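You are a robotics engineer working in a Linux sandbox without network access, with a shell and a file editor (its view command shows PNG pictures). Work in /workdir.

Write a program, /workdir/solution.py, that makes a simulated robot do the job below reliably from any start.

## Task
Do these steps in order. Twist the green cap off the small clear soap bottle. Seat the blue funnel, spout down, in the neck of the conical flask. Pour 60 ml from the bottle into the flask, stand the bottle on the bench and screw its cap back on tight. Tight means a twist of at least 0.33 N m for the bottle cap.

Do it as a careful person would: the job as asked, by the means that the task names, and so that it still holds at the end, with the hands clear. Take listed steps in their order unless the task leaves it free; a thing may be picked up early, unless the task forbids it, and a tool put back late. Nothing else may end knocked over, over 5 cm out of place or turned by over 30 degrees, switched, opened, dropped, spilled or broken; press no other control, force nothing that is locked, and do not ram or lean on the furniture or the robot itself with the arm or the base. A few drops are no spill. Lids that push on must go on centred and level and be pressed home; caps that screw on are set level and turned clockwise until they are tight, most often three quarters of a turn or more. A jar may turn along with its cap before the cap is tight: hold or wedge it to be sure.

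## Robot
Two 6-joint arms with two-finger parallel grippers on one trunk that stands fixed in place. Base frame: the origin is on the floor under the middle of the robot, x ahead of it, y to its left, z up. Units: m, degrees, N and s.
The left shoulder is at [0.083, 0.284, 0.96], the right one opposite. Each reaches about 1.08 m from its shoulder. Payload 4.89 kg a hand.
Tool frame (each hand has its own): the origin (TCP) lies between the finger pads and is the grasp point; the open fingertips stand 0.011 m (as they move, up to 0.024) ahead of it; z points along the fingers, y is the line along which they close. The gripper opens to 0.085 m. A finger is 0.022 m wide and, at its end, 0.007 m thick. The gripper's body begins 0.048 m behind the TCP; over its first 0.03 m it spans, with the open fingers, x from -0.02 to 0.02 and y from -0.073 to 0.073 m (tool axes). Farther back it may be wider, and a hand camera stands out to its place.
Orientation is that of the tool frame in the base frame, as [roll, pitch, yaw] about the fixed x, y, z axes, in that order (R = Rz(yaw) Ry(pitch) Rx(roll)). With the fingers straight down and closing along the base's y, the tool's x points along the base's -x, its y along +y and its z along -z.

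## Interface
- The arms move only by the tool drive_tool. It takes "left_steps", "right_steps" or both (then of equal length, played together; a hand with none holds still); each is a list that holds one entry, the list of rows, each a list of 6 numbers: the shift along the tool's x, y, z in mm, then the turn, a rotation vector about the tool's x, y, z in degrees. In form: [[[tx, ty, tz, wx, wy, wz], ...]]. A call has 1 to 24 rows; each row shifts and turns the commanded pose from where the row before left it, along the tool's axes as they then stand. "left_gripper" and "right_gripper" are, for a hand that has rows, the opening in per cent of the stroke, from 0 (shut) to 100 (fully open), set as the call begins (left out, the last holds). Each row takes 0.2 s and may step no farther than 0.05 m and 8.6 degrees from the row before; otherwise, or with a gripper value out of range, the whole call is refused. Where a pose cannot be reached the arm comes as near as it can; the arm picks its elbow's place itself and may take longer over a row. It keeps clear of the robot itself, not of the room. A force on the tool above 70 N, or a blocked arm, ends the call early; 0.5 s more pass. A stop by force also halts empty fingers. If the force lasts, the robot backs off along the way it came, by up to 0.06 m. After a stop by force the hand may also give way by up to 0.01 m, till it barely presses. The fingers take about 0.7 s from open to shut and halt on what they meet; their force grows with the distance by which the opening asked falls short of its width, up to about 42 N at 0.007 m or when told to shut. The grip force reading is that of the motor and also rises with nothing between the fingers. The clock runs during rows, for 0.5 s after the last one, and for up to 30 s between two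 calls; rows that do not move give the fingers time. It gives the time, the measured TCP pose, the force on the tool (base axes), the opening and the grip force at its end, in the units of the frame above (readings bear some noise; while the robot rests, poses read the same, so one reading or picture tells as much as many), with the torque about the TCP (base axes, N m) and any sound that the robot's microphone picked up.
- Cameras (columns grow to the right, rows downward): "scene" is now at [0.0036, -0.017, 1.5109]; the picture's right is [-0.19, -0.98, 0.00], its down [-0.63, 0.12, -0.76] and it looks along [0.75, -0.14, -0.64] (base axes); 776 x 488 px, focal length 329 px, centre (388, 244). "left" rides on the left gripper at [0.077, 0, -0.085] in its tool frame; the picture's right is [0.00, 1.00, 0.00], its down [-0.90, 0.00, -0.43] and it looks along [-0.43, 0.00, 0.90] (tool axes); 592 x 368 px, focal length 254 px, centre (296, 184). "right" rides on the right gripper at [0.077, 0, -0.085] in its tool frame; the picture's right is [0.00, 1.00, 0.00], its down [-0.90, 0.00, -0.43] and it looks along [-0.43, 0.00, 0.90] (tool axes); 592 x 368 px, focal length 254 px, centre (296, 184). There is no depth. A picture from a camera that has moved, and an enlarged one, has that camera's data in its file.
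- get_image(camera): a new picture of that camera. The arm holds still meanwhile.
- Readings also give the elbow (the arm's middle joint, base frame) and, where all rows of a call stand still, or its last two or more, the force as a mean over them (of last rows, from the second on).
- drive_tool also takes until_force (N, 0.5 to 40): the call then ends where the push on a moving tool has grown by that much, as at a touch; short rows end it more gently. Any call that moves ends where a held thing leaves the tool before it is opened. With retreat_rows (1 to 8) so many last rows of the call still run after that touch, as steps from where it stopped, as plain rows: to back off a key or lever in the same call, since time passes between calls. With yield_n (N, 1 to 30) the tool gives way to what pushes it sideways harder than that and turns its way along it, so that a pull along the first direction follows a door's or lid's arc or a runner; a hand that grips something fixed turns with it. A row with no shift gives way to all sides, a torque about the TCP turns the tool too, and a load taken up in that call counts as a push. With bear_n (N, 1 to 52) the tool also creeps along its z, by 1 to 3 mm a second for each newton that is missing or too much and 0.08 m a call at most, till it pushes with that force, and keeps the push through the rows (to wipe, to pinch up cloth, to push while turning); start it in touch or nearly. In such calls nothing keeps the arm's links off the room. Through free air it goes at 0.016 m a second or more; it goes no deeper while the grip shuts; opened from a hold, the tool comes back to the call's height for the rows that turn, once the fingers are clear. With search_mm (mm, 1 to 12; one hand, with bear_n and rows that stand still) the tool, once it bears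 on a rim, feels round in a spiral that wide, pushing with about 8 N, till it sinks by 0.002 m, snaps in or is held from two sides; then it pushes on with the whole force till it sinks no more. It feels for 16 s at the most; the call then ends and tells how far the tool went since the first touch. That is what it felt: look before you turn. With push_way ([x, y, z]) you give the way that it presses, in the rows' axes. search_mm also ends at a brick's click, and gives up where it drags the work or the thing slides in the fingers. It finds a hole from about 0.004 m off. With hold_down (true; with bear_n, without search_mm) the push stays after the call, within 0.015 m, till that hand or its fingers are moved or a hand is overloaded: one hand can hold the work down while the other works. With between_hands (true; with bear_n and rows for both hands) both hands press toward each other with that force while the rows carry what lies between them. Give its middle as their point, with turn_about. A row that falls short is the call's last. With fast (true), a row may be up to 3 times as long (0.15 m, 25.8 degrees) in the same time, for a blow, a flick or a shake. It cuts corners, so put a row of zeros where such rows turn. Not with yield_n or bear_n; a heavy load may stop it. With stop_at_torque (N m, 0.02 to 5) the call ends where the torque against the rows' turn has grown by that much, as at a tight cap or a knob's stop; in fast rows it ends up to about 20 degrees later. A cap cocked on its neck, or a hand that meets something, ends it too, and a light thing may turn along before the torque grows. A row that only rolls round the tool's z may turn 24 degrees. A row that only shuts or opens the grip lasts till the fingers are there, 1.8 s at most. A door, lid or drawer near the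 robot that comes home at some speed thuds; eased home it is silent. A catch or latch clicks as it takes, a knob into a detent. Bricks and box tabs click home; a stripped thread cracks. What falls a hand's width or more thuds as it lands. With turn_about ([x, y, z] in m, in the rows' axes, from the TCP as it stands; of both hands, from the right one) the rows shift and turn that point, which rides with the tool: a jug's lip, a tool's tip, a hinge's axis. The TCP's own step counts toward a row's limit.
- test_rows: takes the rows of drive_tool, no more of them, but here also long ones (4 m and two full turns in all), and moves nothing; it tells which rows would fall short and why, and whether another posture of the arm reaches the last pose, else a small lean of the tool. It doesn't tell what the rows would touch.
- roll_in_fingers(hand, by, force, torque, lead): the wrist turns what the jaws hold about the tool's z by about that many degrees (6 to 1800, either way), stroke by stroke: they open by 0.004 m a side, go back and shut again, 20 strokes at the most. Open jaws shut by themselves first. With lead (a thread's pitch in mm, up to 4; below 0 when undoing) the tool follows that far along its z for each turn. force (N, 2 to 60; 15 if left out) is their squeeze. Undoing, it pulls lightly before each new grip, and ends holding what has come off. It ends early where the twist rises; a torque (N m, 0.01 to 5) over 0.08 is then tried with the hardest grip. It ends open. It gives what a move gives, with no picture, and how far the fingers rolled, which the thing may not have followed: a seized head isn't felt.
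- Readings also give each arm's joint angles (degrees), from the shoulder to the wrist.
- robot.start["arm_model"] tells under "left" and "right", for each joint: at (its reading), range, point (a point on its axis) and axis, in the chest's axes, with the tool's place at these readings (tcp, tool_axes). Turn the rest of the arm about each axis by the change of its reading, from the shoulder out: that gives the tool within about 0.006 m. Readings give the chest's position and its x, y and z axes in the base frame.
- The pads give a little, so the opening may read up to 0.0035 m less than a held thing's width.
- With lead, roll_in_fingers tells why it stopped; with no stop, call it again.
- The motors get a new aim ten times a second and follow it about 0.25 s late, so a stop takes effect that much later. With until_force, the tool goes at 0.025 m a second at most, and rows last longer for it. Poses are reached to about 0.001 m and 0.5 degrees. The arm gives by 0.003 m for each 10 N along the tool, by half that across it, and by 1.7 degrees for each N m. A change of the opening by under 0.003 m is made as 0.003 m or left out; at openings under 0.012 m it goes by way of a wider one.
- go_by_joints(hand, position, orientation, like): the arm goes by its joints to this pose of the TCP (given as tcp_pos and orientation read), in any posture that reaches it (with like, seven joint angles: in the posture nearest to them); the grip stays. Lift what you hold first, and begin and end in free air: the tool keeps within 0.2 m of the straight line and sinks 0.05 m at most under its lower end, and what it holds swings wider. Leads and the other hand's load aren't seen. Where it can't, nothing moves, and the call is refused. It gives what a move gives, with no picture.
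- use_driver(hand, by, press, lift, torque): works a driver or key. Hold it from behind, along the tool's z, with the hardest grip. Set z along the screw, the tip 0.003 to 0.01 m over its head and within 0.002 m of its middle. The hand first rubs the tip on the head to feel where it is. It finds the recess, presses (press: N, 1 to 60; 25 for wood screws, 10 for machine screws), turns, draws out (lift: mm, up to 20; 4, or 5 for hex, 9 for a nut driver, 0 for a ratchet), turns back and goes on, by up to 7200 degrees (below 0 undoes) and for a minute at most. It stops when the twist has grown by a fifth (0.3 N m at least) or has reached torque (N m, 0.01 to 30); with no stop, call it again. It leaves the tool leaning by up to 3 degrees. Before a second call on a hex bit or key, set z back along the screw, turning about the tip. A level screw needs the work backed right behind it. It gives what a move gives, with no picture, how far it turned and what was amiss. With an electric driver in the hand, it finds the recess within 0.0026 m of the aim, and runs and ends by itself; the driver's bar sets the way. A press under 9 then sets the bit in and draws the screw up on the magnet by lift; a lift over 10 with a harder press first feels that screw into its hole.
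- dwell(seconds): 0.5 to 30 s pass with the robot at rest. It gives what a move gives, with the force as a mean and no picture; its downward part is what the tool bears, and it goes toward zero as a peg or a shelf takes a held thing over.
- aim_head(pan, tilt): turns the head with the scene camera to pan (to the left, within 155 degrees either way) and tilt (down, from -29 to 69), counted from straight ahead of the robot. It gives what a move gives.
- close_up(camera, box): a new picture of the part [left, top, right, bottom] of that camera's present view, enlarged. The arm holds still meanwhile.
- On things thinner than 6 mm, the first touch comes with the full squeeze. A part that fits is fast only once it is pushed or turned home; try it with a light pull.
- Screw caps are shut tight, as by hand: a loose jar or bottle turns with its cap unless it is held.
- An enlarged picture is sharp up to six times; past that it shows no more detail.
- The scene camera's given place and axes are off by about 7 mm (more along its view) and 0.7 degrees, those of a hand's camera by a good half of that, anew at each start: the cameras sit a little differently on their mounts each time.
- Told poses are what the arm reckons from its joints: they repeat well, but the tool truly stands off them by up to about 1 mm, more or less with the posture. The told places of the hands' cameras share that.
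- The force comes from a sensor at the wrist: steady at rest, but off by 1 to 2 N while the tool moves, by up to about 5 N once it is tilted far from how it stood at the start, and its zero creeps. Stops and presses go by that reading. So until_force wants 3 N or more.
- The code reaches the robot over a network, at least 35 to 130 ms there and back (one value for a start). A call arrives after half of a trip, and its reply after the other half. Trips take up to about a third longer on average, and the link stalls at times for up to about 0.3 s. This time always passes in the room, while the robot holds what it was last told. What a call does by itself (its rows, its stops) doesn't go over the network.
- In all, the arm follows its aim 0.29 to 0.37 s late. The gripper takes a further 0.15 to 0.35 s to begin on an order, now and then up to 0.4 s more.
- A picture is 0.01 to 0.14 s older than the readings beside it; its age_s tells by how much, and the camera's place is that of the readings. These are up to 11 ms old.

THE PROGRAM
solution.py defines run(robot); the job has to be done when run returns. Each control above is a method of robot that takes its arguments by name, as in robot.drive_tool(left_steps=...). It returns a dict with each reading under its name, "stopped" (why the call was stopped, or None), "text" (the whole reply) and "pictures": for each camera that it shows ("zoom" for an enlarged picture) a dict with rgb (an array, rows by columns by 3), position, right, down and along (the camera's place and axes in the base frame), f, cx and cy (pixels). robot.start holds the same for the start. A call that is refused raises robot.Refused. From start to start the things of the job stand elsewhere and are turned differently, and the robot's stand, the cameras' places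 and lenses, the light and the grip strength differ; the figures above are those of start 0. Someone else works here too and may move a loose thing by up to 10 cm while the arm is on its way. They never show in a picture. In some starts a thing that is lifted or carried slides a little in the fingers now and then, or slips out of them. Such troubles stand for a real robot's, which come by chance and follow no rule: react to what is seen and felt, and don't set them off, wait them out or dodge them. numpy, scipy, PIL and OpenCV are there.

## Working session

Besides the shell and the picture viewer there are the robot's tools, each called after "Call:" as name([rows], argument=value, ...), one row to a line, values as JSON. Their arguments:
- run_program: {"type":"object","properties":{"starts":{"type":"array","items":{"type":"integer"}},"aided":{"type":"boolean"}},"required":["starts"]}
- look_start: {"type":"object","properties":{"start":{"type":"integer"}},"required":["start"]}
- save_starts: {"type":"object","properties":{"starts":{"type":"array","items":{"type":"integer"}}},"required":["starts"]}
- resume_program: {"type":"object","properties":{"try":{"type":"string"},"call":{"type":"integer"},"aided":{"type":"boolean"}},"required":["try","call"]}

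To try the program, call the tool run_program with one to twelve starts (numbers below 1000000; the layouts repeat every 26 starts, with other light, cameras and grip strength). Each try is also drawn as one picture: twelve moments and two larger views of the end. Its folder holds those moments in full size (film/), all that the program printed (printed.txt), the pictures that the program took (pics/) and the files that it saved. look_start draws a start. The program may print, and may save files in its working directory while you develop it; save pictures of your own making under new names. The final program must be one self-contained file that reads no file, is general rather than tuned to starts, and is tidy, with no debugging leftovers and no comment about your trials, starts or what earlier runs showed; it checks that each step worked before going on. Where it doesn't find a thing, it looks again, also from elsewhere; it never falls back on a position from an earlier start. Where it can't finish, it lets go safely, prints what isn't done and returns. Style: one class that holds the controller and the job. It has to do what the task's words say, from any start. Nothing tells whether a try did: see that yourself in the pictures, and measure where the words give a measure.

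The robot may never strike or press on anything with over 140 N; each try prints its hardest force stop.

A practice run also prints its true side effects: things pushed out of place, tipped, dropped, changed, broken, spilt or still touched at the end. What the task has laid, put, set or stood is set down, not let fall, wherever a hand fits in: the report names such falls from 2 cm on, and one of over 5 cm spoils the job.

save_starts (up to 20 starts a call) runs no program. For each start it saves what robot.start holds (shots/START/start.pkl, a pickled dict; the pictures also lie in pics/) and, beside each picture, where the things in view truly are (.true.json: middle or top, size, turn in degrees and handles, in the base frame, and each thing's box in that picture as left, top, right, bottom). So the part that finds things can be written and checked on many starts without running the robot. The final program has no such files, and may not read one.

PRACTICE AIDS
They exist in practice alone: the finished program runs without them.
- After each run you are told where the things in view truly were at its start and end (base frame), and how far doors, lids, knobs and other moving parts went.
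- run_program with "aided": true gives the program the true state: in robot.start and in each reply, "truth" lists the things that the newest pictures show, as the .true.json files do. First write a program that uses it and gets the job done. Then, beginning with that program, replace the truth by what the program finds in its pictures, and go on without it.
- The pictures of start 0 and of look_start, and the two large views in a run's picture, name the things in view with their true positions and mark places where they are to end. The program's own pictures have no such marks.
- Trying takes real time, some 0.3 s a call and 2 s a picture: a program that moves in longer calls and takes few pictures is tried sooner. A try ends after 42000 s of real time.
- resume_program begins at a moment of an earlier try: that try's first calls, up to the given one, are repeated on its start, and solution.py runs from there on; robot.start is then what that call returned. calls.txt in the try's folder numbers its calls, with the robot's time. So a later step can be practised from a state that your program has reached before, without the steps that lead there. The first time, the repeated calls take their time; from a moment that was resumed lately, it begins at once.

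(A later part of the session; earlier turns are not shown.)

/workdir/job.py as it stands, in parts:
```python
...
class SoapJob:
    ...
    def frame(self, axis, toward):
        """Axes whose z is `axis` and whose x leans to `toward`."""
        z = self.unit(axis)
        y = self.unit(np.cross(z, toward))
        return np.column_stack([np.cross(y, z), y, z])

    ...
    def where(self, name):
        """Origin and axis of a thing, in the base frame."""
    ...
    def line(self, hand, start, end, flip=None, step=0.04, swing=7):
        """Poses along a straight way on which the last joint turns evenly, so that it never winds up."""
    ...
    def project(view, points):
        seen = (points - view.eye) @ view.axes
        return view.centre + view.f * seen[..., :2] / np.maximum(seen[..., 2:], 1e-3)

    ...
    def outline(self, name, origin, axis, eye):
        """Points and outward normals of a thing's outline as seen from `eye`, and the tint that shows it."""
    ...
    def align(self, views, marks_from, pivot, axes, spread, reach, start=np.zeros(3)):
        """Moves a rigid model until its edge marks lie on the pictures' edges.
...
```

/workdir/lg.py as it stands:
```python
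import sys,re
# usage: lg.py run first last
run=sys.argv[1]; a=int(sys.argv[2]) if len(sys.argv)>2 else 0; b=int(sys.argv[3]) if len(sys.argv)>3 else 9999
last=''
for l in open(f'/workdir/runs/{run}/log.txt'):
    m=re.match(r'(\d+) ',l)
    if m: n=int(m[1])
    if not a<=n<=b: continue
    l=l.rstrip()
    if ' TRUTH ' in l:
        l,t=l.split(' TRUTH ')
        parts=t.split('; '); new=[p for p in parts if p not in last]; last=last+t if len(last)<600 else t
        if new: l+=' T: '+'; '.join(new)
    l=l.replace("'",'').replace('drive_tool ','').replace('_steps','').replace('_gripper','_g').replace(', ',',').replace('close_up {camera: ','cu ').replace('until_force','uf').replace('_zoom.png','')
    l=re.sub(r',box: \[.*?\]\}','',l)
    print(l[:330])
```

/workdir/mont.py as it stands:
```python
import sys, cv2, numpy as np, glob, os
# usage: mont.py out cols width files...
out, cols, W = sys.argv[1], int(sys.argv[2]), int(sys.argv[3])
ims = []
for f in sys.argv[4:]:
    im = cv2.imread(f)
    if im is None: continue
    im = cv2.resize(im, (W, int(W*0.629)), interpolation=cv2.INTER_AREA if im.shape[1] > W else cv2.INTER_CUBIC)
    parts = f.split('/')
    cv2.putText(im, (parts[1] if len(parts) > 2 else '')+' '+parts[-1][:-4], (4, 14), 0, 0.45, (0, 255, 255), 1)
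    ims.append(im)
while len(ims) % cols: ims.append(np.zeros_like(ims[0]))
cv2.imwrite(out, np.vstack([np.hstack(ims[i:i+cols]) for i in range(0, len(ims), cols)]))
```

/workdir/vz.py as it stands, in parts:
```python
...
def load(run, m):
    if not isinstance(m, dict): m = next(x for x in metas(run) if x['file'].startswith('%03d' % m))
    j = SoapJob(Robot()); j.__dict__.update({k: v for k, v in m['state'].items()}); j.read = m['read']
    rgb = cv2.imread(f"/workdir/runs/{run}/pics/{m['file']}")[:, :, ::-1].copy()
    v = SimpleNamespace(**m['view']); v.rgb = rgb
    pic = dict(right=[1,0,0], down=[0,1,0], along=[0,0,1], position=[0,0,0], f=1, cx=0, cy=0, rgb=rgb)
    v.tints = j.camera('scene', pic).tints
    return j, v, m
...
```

```bash
cd /workdir; python3 lg.py 013_start13 100 | cut -c1-190 | grep -v "^ " | grep -v "^1[0-9]* {left: 13}\|dwell"
```

```text
100 get_image {camera: scene} -> 122_scene.png T: bottle [0.698,0.032,0.869] y173.0 t0; funnel [0.989,0.001,0.937] y-95.0 t177; flask [0.99,0.011,0.867] y-180.0 t0
101 cu left -> 123
102 cu right -> 124
103 cu scene -> 125
103    # examine funnel [-0.0004  0.0002 -0.0008] 3.49 [1.   0.98 0.46]
104 cu scene -> 126
104    # tab [-0.1044 -0.9943  0.0235] 1.1793206
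105 cu left -> 127
105    # confirm left bottle [0.6987 0.0303 0.8   ] 0.51
106 go_by_joints {hand: left} t=178.9 p=[0.5496,0.3607,1.1998] F=[0.8,0.8,-0.5] T=[0.01,-0.07,-0.19] w=0.0847/0.1 q=[108.0,-22.3,-38.2,-19.9]
107 {left: 12,left_g: 100} t=182.2 p=[0.6409,0.0659,1.001] F=[0.7,2.1,-0.8] T=[-0.02,-0.08,-0.35] w=0.0847/0.0 q=[111.6,32.1,-73.2,-1.8]
108 cu left -> 130 T: cap [0.865,-0.239,0.809] y-39.0 t0
108    # confirm left bottle [0.6987 0.0321 0.8   ] 0.49
109 cu right -> 131
109    # confirm right bottle [0.6963 0.0353 0.8   ] 0.56
110 {left: 5} t=184.2 p=[0.6364,0.0718,0.8561] F=[1.2,0.8,-0.9] T=[0.0,-0.09,-0.23] w=0.0847/0.0 q=[117.7,53.3,-70.9,-2.0]
111 cu left -> 134
111    # confirm left bottle [0.6985 0.031  0.8   ] 0.58
112 {left: 15,uf: 4} t=188.0 p=[0.699,0.0314,0.8481] F=[0.0,1.1,-0.8] T=[-0.01,-0.1,-0.18] w=0.0847/0.1 q=[104.6,47.2,-74.7,-1.6]
113 cu left -> 136
113    # confirm left bottle [0.6976 0.0325 0.8   ] 0.56
114 {left: 2} t=189.3 p=[0.6981,0.0323,0.8483] F=[0.8,1.1,-1.2] T=[-0.04,-0.15,-0.24] w=0.0847/0.1 q=[105.0,48.2,-74.7,-1.7]
115 {left: 2,left_g: 0} t=191.8 p=[0.698,0.0323,0.8483] F=[0.2,1.3,-1.1] T=[-0.01,-0.13,-0.22] w=0.0607/43.0 q=[105.0,48.2,-74.7,-1.7]
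115    # 0.006767288037809814 -23.689750979237875 -1
116 {left: 24} t=197.5 p=[1.0389,0.1484,0.9918] F=[0.8,1.3,-2.6] T=[0.03,-0.07,-0.27] w=0.0605/42.5 q=[27.6,-3.4,-69.5,-2.3]
116    # LEVEL start
117 get_image {camera: left} -> 141_left.png T: bottle [1.039,0.149,1.012] y-177.0 t0
118 cu left -> 142
119 cu right -> 143
119    # STATE ready at call 119
121 {left: 19} t=205.8 p=[1.0224,0.1126,1.0376] F=[0.2,1.3,-2.3] T=[0.05,-0.09,-0.23] w=0.0596/37.7 q=[33.3,1.5,-79.1,-68.0]
122 get_image {camera: left} -> 146_left.png T: bottle [1.013,0.096,1.045] y169.0 t68; cap [0.865,-0.239,0.809] y-39.0 t0
124    # LEVEL (84,8)
125 get_image {camera: left} -> 150_left.png T: bottle [1.037,0.149,1.013] y-169.0 t1
126 cu left -> 151
127 cu right -> 152
129 {left: 19} t=219.1 p=[1.0223,0.1101,1.0392] F=[0.8,1.2,-1.7] T=[0.07,-0.04,-0.24] w=0.0583/41.8 q=[32.9,1.4,-79.6,-70.0]
130 get_image {camera: left} -> 155_left.png T: bottle [1.013,0.094,1.046] y169.0 t70; cap [0.865,-0.239,0.809] y-39.0 t0
132    # LEVEL (86,8)
133 get_image {camera: left} -> 159_left.png T: bottle [1.036,0.149,1.013] y-169.0 t1
134 cu left -> 160
135 cu right -> 161
137 {left: 23} t=233.2 p=[1.0216,0.1106,1.0382] F=[0.8,1.1,-1.9] T=[0.05,-0.08,-0.23] w=0.0581/40.9 q=[33.6,1.8,-79.2,-69.5]
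138 get_image {camera: left} -> 164_left.png T: bottle [1.006,0.093,1.047] y171.0 t69; cap [0.865,-0.239,0.809] y-39.0 t0
140    # LEVEL (86,12)
141 get_image {camera: left} -> 168_left.png T: bottle [1.032,0.151,1.017] y-167.0 t1
142 cu left -> 169
143 cu right -> 170
145 {left: 16} t=245.9 p=[1.019,0.1048,1.0404] F=[1.1,1.3,-1.7] T=[0.06,-0.08,-0.26] w=0.0581/40.3 q=[34.2,2.5,-80.2,-73.7]
146 get_image {camera: left} -> 173_left.png T: bottle [1.003,0.086,1.048] y171.0 t73
148    # LEVEL (90,5)
149 get_image {camera: left} -> 177_left.png T: bottle [1.033,0.151,1.018] y-168.0 t3
150 cu left -> 178
151 cu right -> 179
153 {left: 21} t=259.6 p=[1.0201,0.105,1.0396] F=[0.9,0.7,-1.2] T=[0.09,-0.01,-0.18] w=0.0581/40.3 q=[33.9,2.4,-79.6,-73.3]
154 get_image {camera: left} -> 182_left.png T: bottle [1.004,0.086,1.047] y171.0 t73
156    # LEVEL (90,10)
157 get_image {camera: left} -> 186_left.png T: bottle [1.032,0.151,1.015] y-168.0 t4
158 cu left -> 187
159 cu right -> 188
161 {left: 21} t=273.3 p=[1.0174,0.1015,1.0395] F=[0.7,1.0,-1.6] T=[0.05,-0.11,-0.2] w=0.0581/39.8 q=[34.7,3.0,-80.3,-76.8]
162 get_image {camera: left} -> 191_left.png T: bottle [1.002,0.082,1.045] y172.0 t77; cap [0.865,-0.239,0.809] y-39.0 t0
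164    # LEVEL (93,10)
165 get_image {camera: left} -> 195_left.png T: bottle [1.033,0.151,1.018] y-167.0 t6
166 cu left -> 196
167 cu right -> 197
168 cu scene -> 198
169 cu right -> 199
170 {left: 17} t=283.3 p=[0.7204,0.0997,0.8734] F=[0.7,1.1,-1.1] T=[0.05,-0.02,-0.23] w=0.0581/40.3 q=[107.1,46.4,-74.2,-1.9]
171 cu left -> 201 T: bottle [0.715,0.102,0.898] y-170.0 t6; cap [0.865,-0.239,0.809] y-39.0 t0
172 cu right -> 202
172    # examine bottle [-0.0041  0.0003  0.0033] 2.46 [0.46 0.23]
173 {left: 9,uf: 4} t=286.1 p=[0.7251,0.0999,0.849] F=[0.3,0.9,-1.8] T=[0.02,-0.12,-0.17] w=0.0581/40.1 q=[107.4,52.7,-74.1,-1.9]
174 {left: 19,uf: 4} t=287.8 p=[0.7251,0.0999,0.8474] F=[-1.0,1.5,0.5] T=[0.1,0.15,-0.21] w=0.0581/39.7 q=[107.2,52.2,-74.1,-1.9] >> ["stopped in row 5 (left hand): the force on the tool cha
174    # STATE poured at call 174
175 {right: 18} t=292.2 p=[0.8859,-0.0487,0.8603] F=[-2.7,-1.0,0.2] T=[0.04,-0.19,0.0] w=0.0847/0.1 q=[77.4,188.0,74.9,-10.8]
176 get_image {camera: right} -> 206_right.png T: bottle [0.718,0.103,0.872] y-170.0 t4
177 cu right -> 207
178 {right: 11} t=295.4 p=[0.902,-0.005,0.8698] F=[-4.0,-1.0,0.0] T=[0.04,-0.28,0.11] w=0.0847/0.1 q=[67.6,189.6,99.0,5.2]
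179 get_image {camera: right} -> 210_right.png
180 cu right -> 211
```

```bash
cd /workdir; P=runs/013_start13/pics; python3 mont.py tmp/m.png 4 450 $P/141* $P/146* $P/150* $P/159* $P/168* $P/177* $P/195* $P/199* $P/143* $P/152* $P/161* $P/170* $P/179* $P/197* $P/207* $P/211*
```

```text
(no output)
```

View /workdir/tmp/m.png

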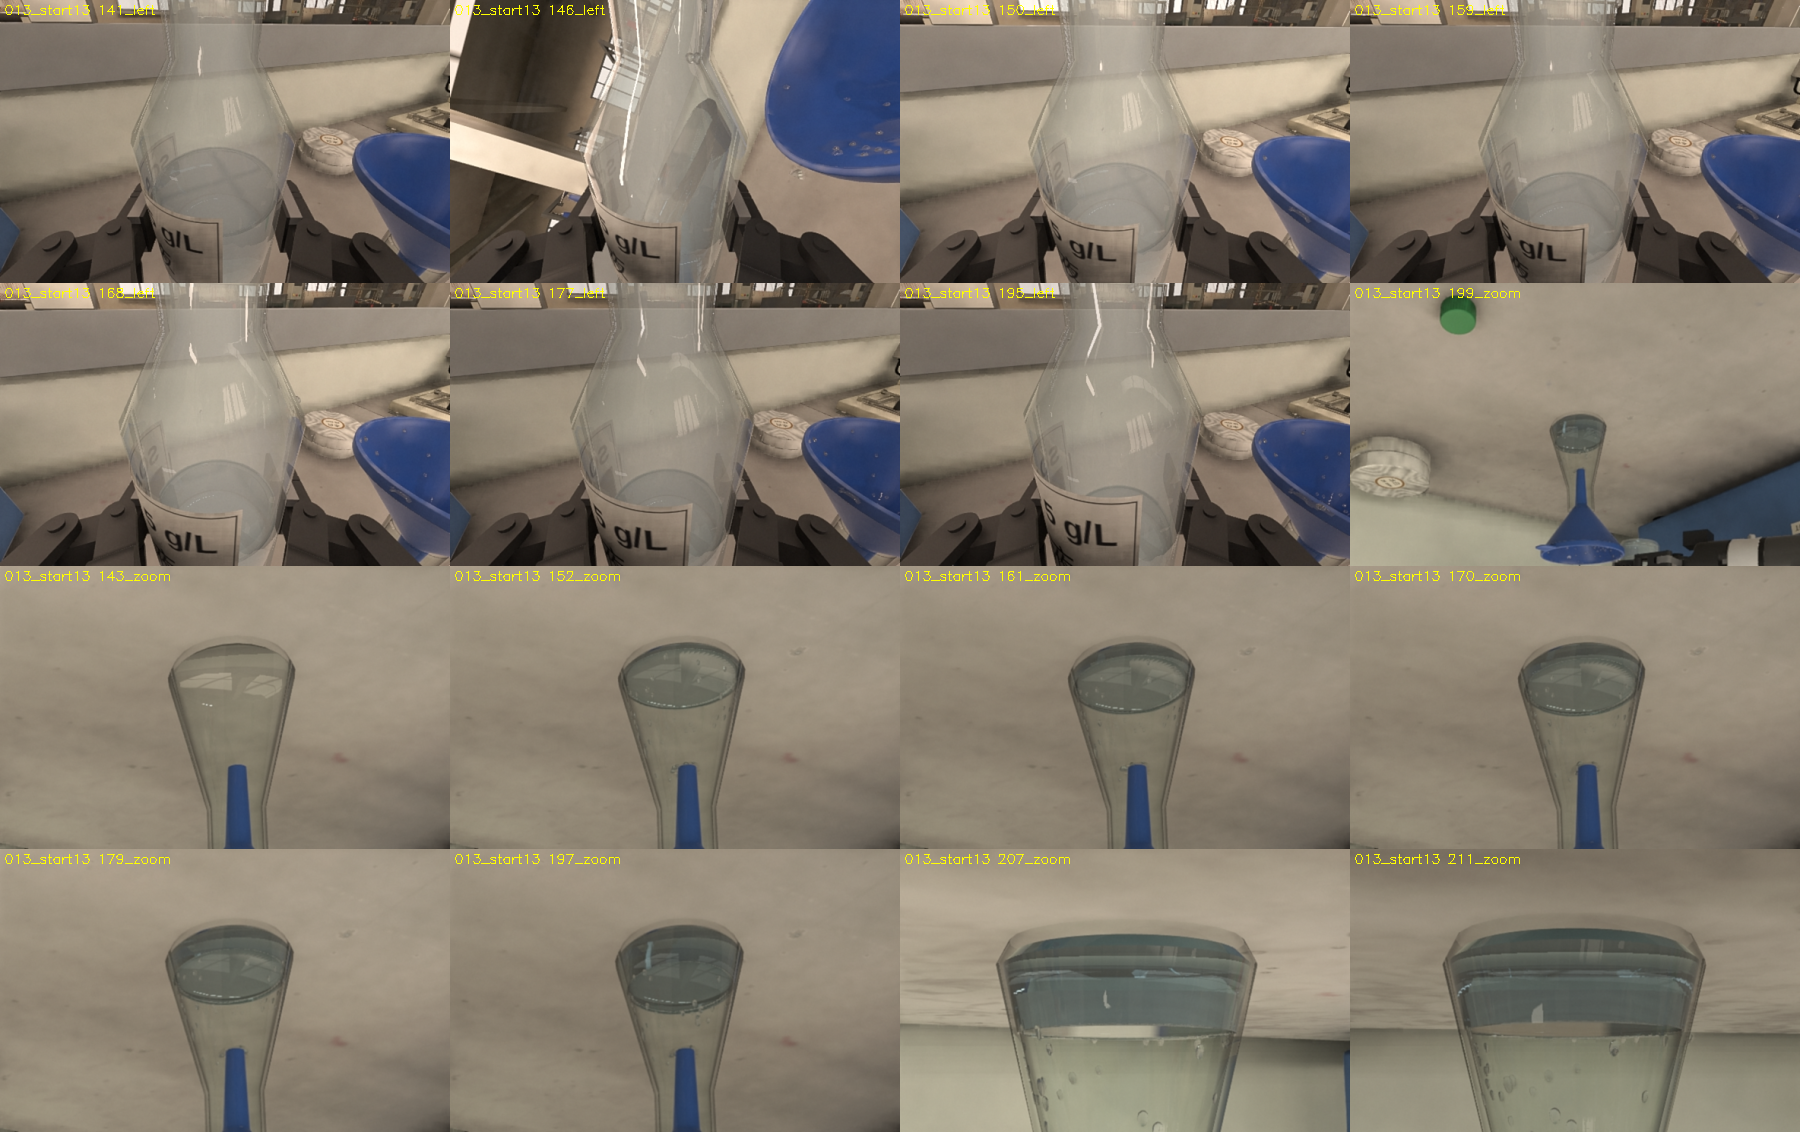

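```bash
cd /workdir; cat >> vz.py <<'E'
def side(j,v,o,a,z0,z1,half,res,gain=3):
    x,y,z=j.frame(a,v.eye-o).T
    A=np.arange(-half,half,res); Z=np.arange(z1,z0,-res)
    P=o+A[None,:,None]*y+Z[:,None,None]*z
    uv=(j.project(v,P)-0.5).astype(np.float32)
    im=cv2.remap(v.rgb[:,:,::-1].copy(),uv[...,0],uv[...,1],cv2.INTER_CUBIC).astype(np.float32)
    im=np.clip((im-np.median(im))*gain+128,0,255).astype(np.uint8)
    for k in range(int(-half*200),int(half*200)+1):
        c=int(round((k/200+half)/res)); cv2.line(im,(c,0),(c,8),(0,0,255)); cv2.putText(im,str(k*5),(c-8,20),0,0.35,(0,0,255))
    for k in range(0,30):
        r=int(round((z1-k/200)/res)); cv2.line(im,(0,r),(8,r),(0,0,255)); cv2.putText(im,str(k*5),(10,r+3),0,0.35,(0,0,255))
    return im
E
cat > t.py <<'E'
from vz import *
run='013_start13'; ims=[]
for n in (207,211):
    j,v,m=load(run,n); o,a=j.where('flask'); print(o, v.eye-o, v.f)
    sh,_,s=j.align([v],lambda e:j.outline('flask',o,a,e),o,np.eye(3),[.01,.01,.01,0,0,0],0.003); print(sh,s)
    ims.append(side(j,v,o,a,-0.012,0.036,0.047,0.00007,2.5))
cv2.imwrite('tmp/m.png',np.vstack(ims))
E
python3 t.py
```

```text
[0.9899 0.0109 0.8   ] [-0.2026 -0.115   0.0435] 955.8
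[0.0028 0.0016 0.0016] [np.float64(0.4953754474590351)]
[0.9899 0.0109 0.8   ] [-0.1977 -0.0336  0.0434] 824.5
[0.002  0.0003 0.002 ] [np.float64(0.5044175680581625)]
```

View /workdir/tmp/m.png

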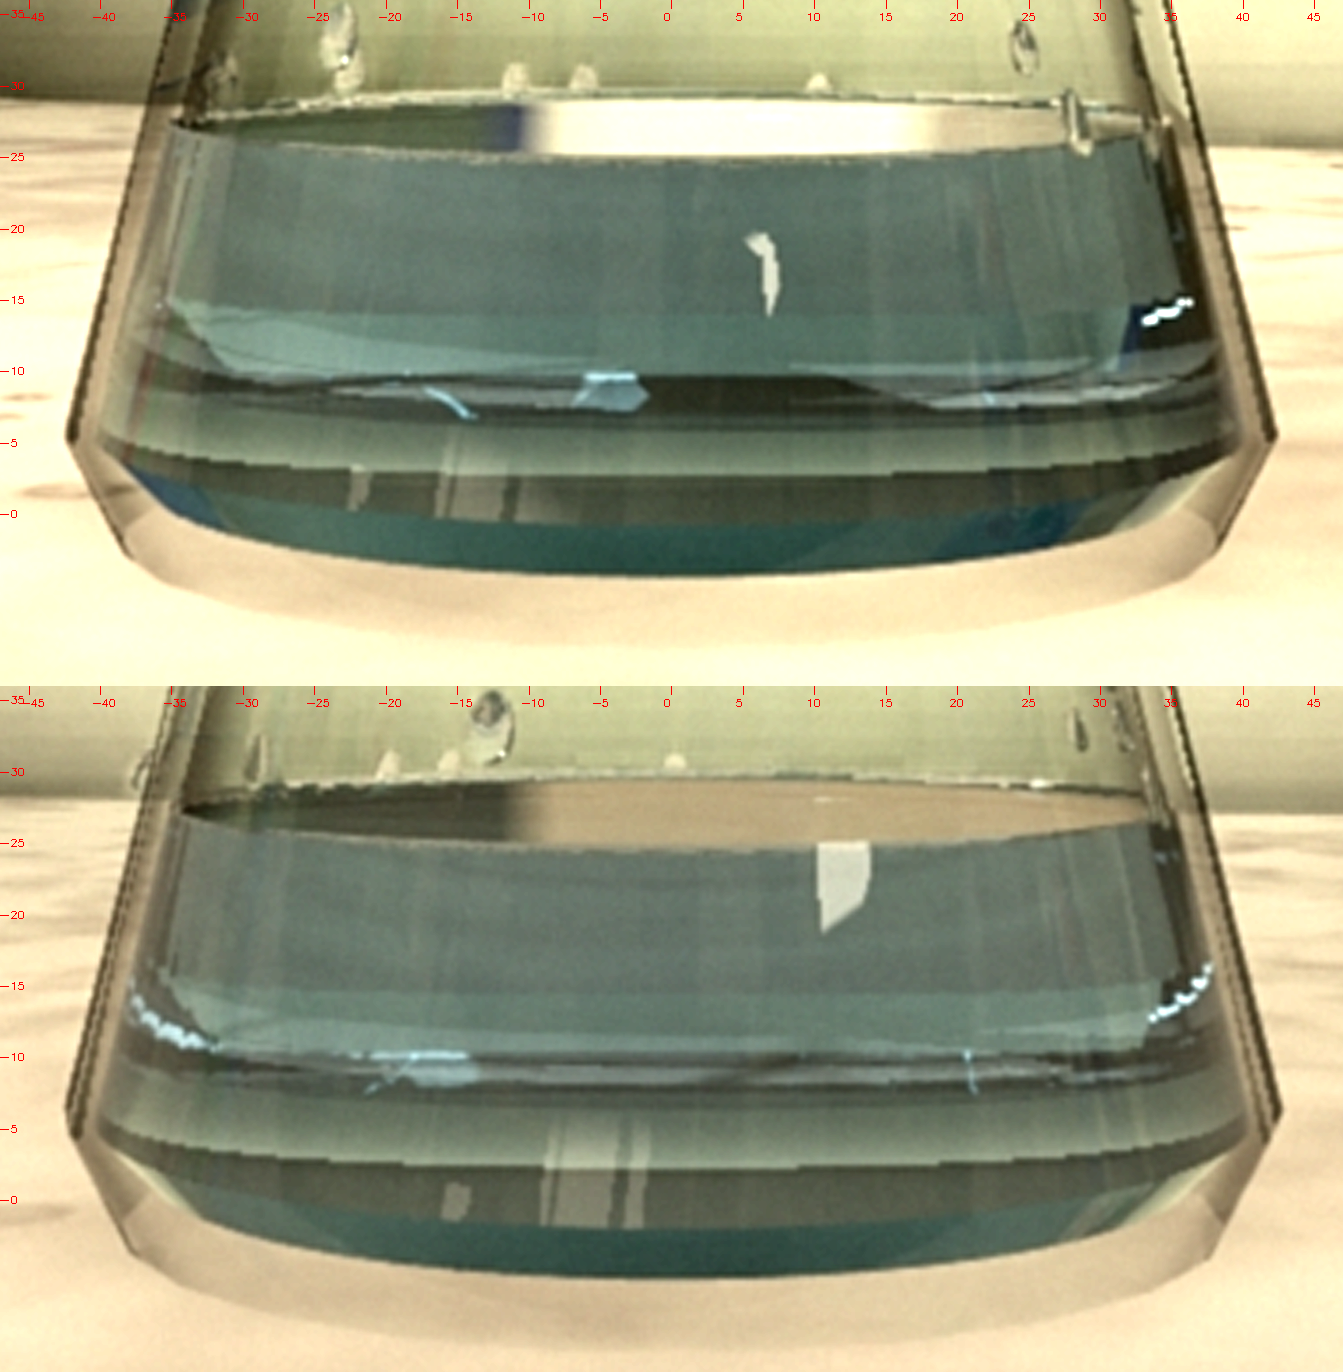

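```bash
cd /workdir; cat > t.py <<'E'
from vz import *
import job
run='013_start13'; ims=[]
j,ref,m=load(run,143); o,a=j.where('flask'); print(o, ref.eye-o, ref.f)
sh,_,s=j.align([ref],lambda e:j.outline('flask',o,a,e),o,np.eye(3),[.01,.01,0,0,0,0],0.003); print(sh,s); o=o+sh
for n in (152,161,170,188):
    j,v,m=load(run,n)
    d=v.tints-ref.tints
    for k in (0,2):
        im=np.clip(d[k]*35+80,0,255).astype(np.uint8)[60:240,170:440]
        ims.append(cv2.cvtColor(cv2.resize(im,None,fx=1.6,fy=1.6),cv2.COLOR_GRAY2BGR))
cv2.imwrite('tmp/m.png',np.vstack([np.hstack(ims[0::2]),np.hstack(ims[1::2])]))
E
python3 t.py
```

```text
[0.9899 0.0109 0.8   ] [-0.5397 -0.4265  0.3971] 1515.8
[0.0005 0.0028 0.    ] [np.float64(0.8012048192771084)]
```

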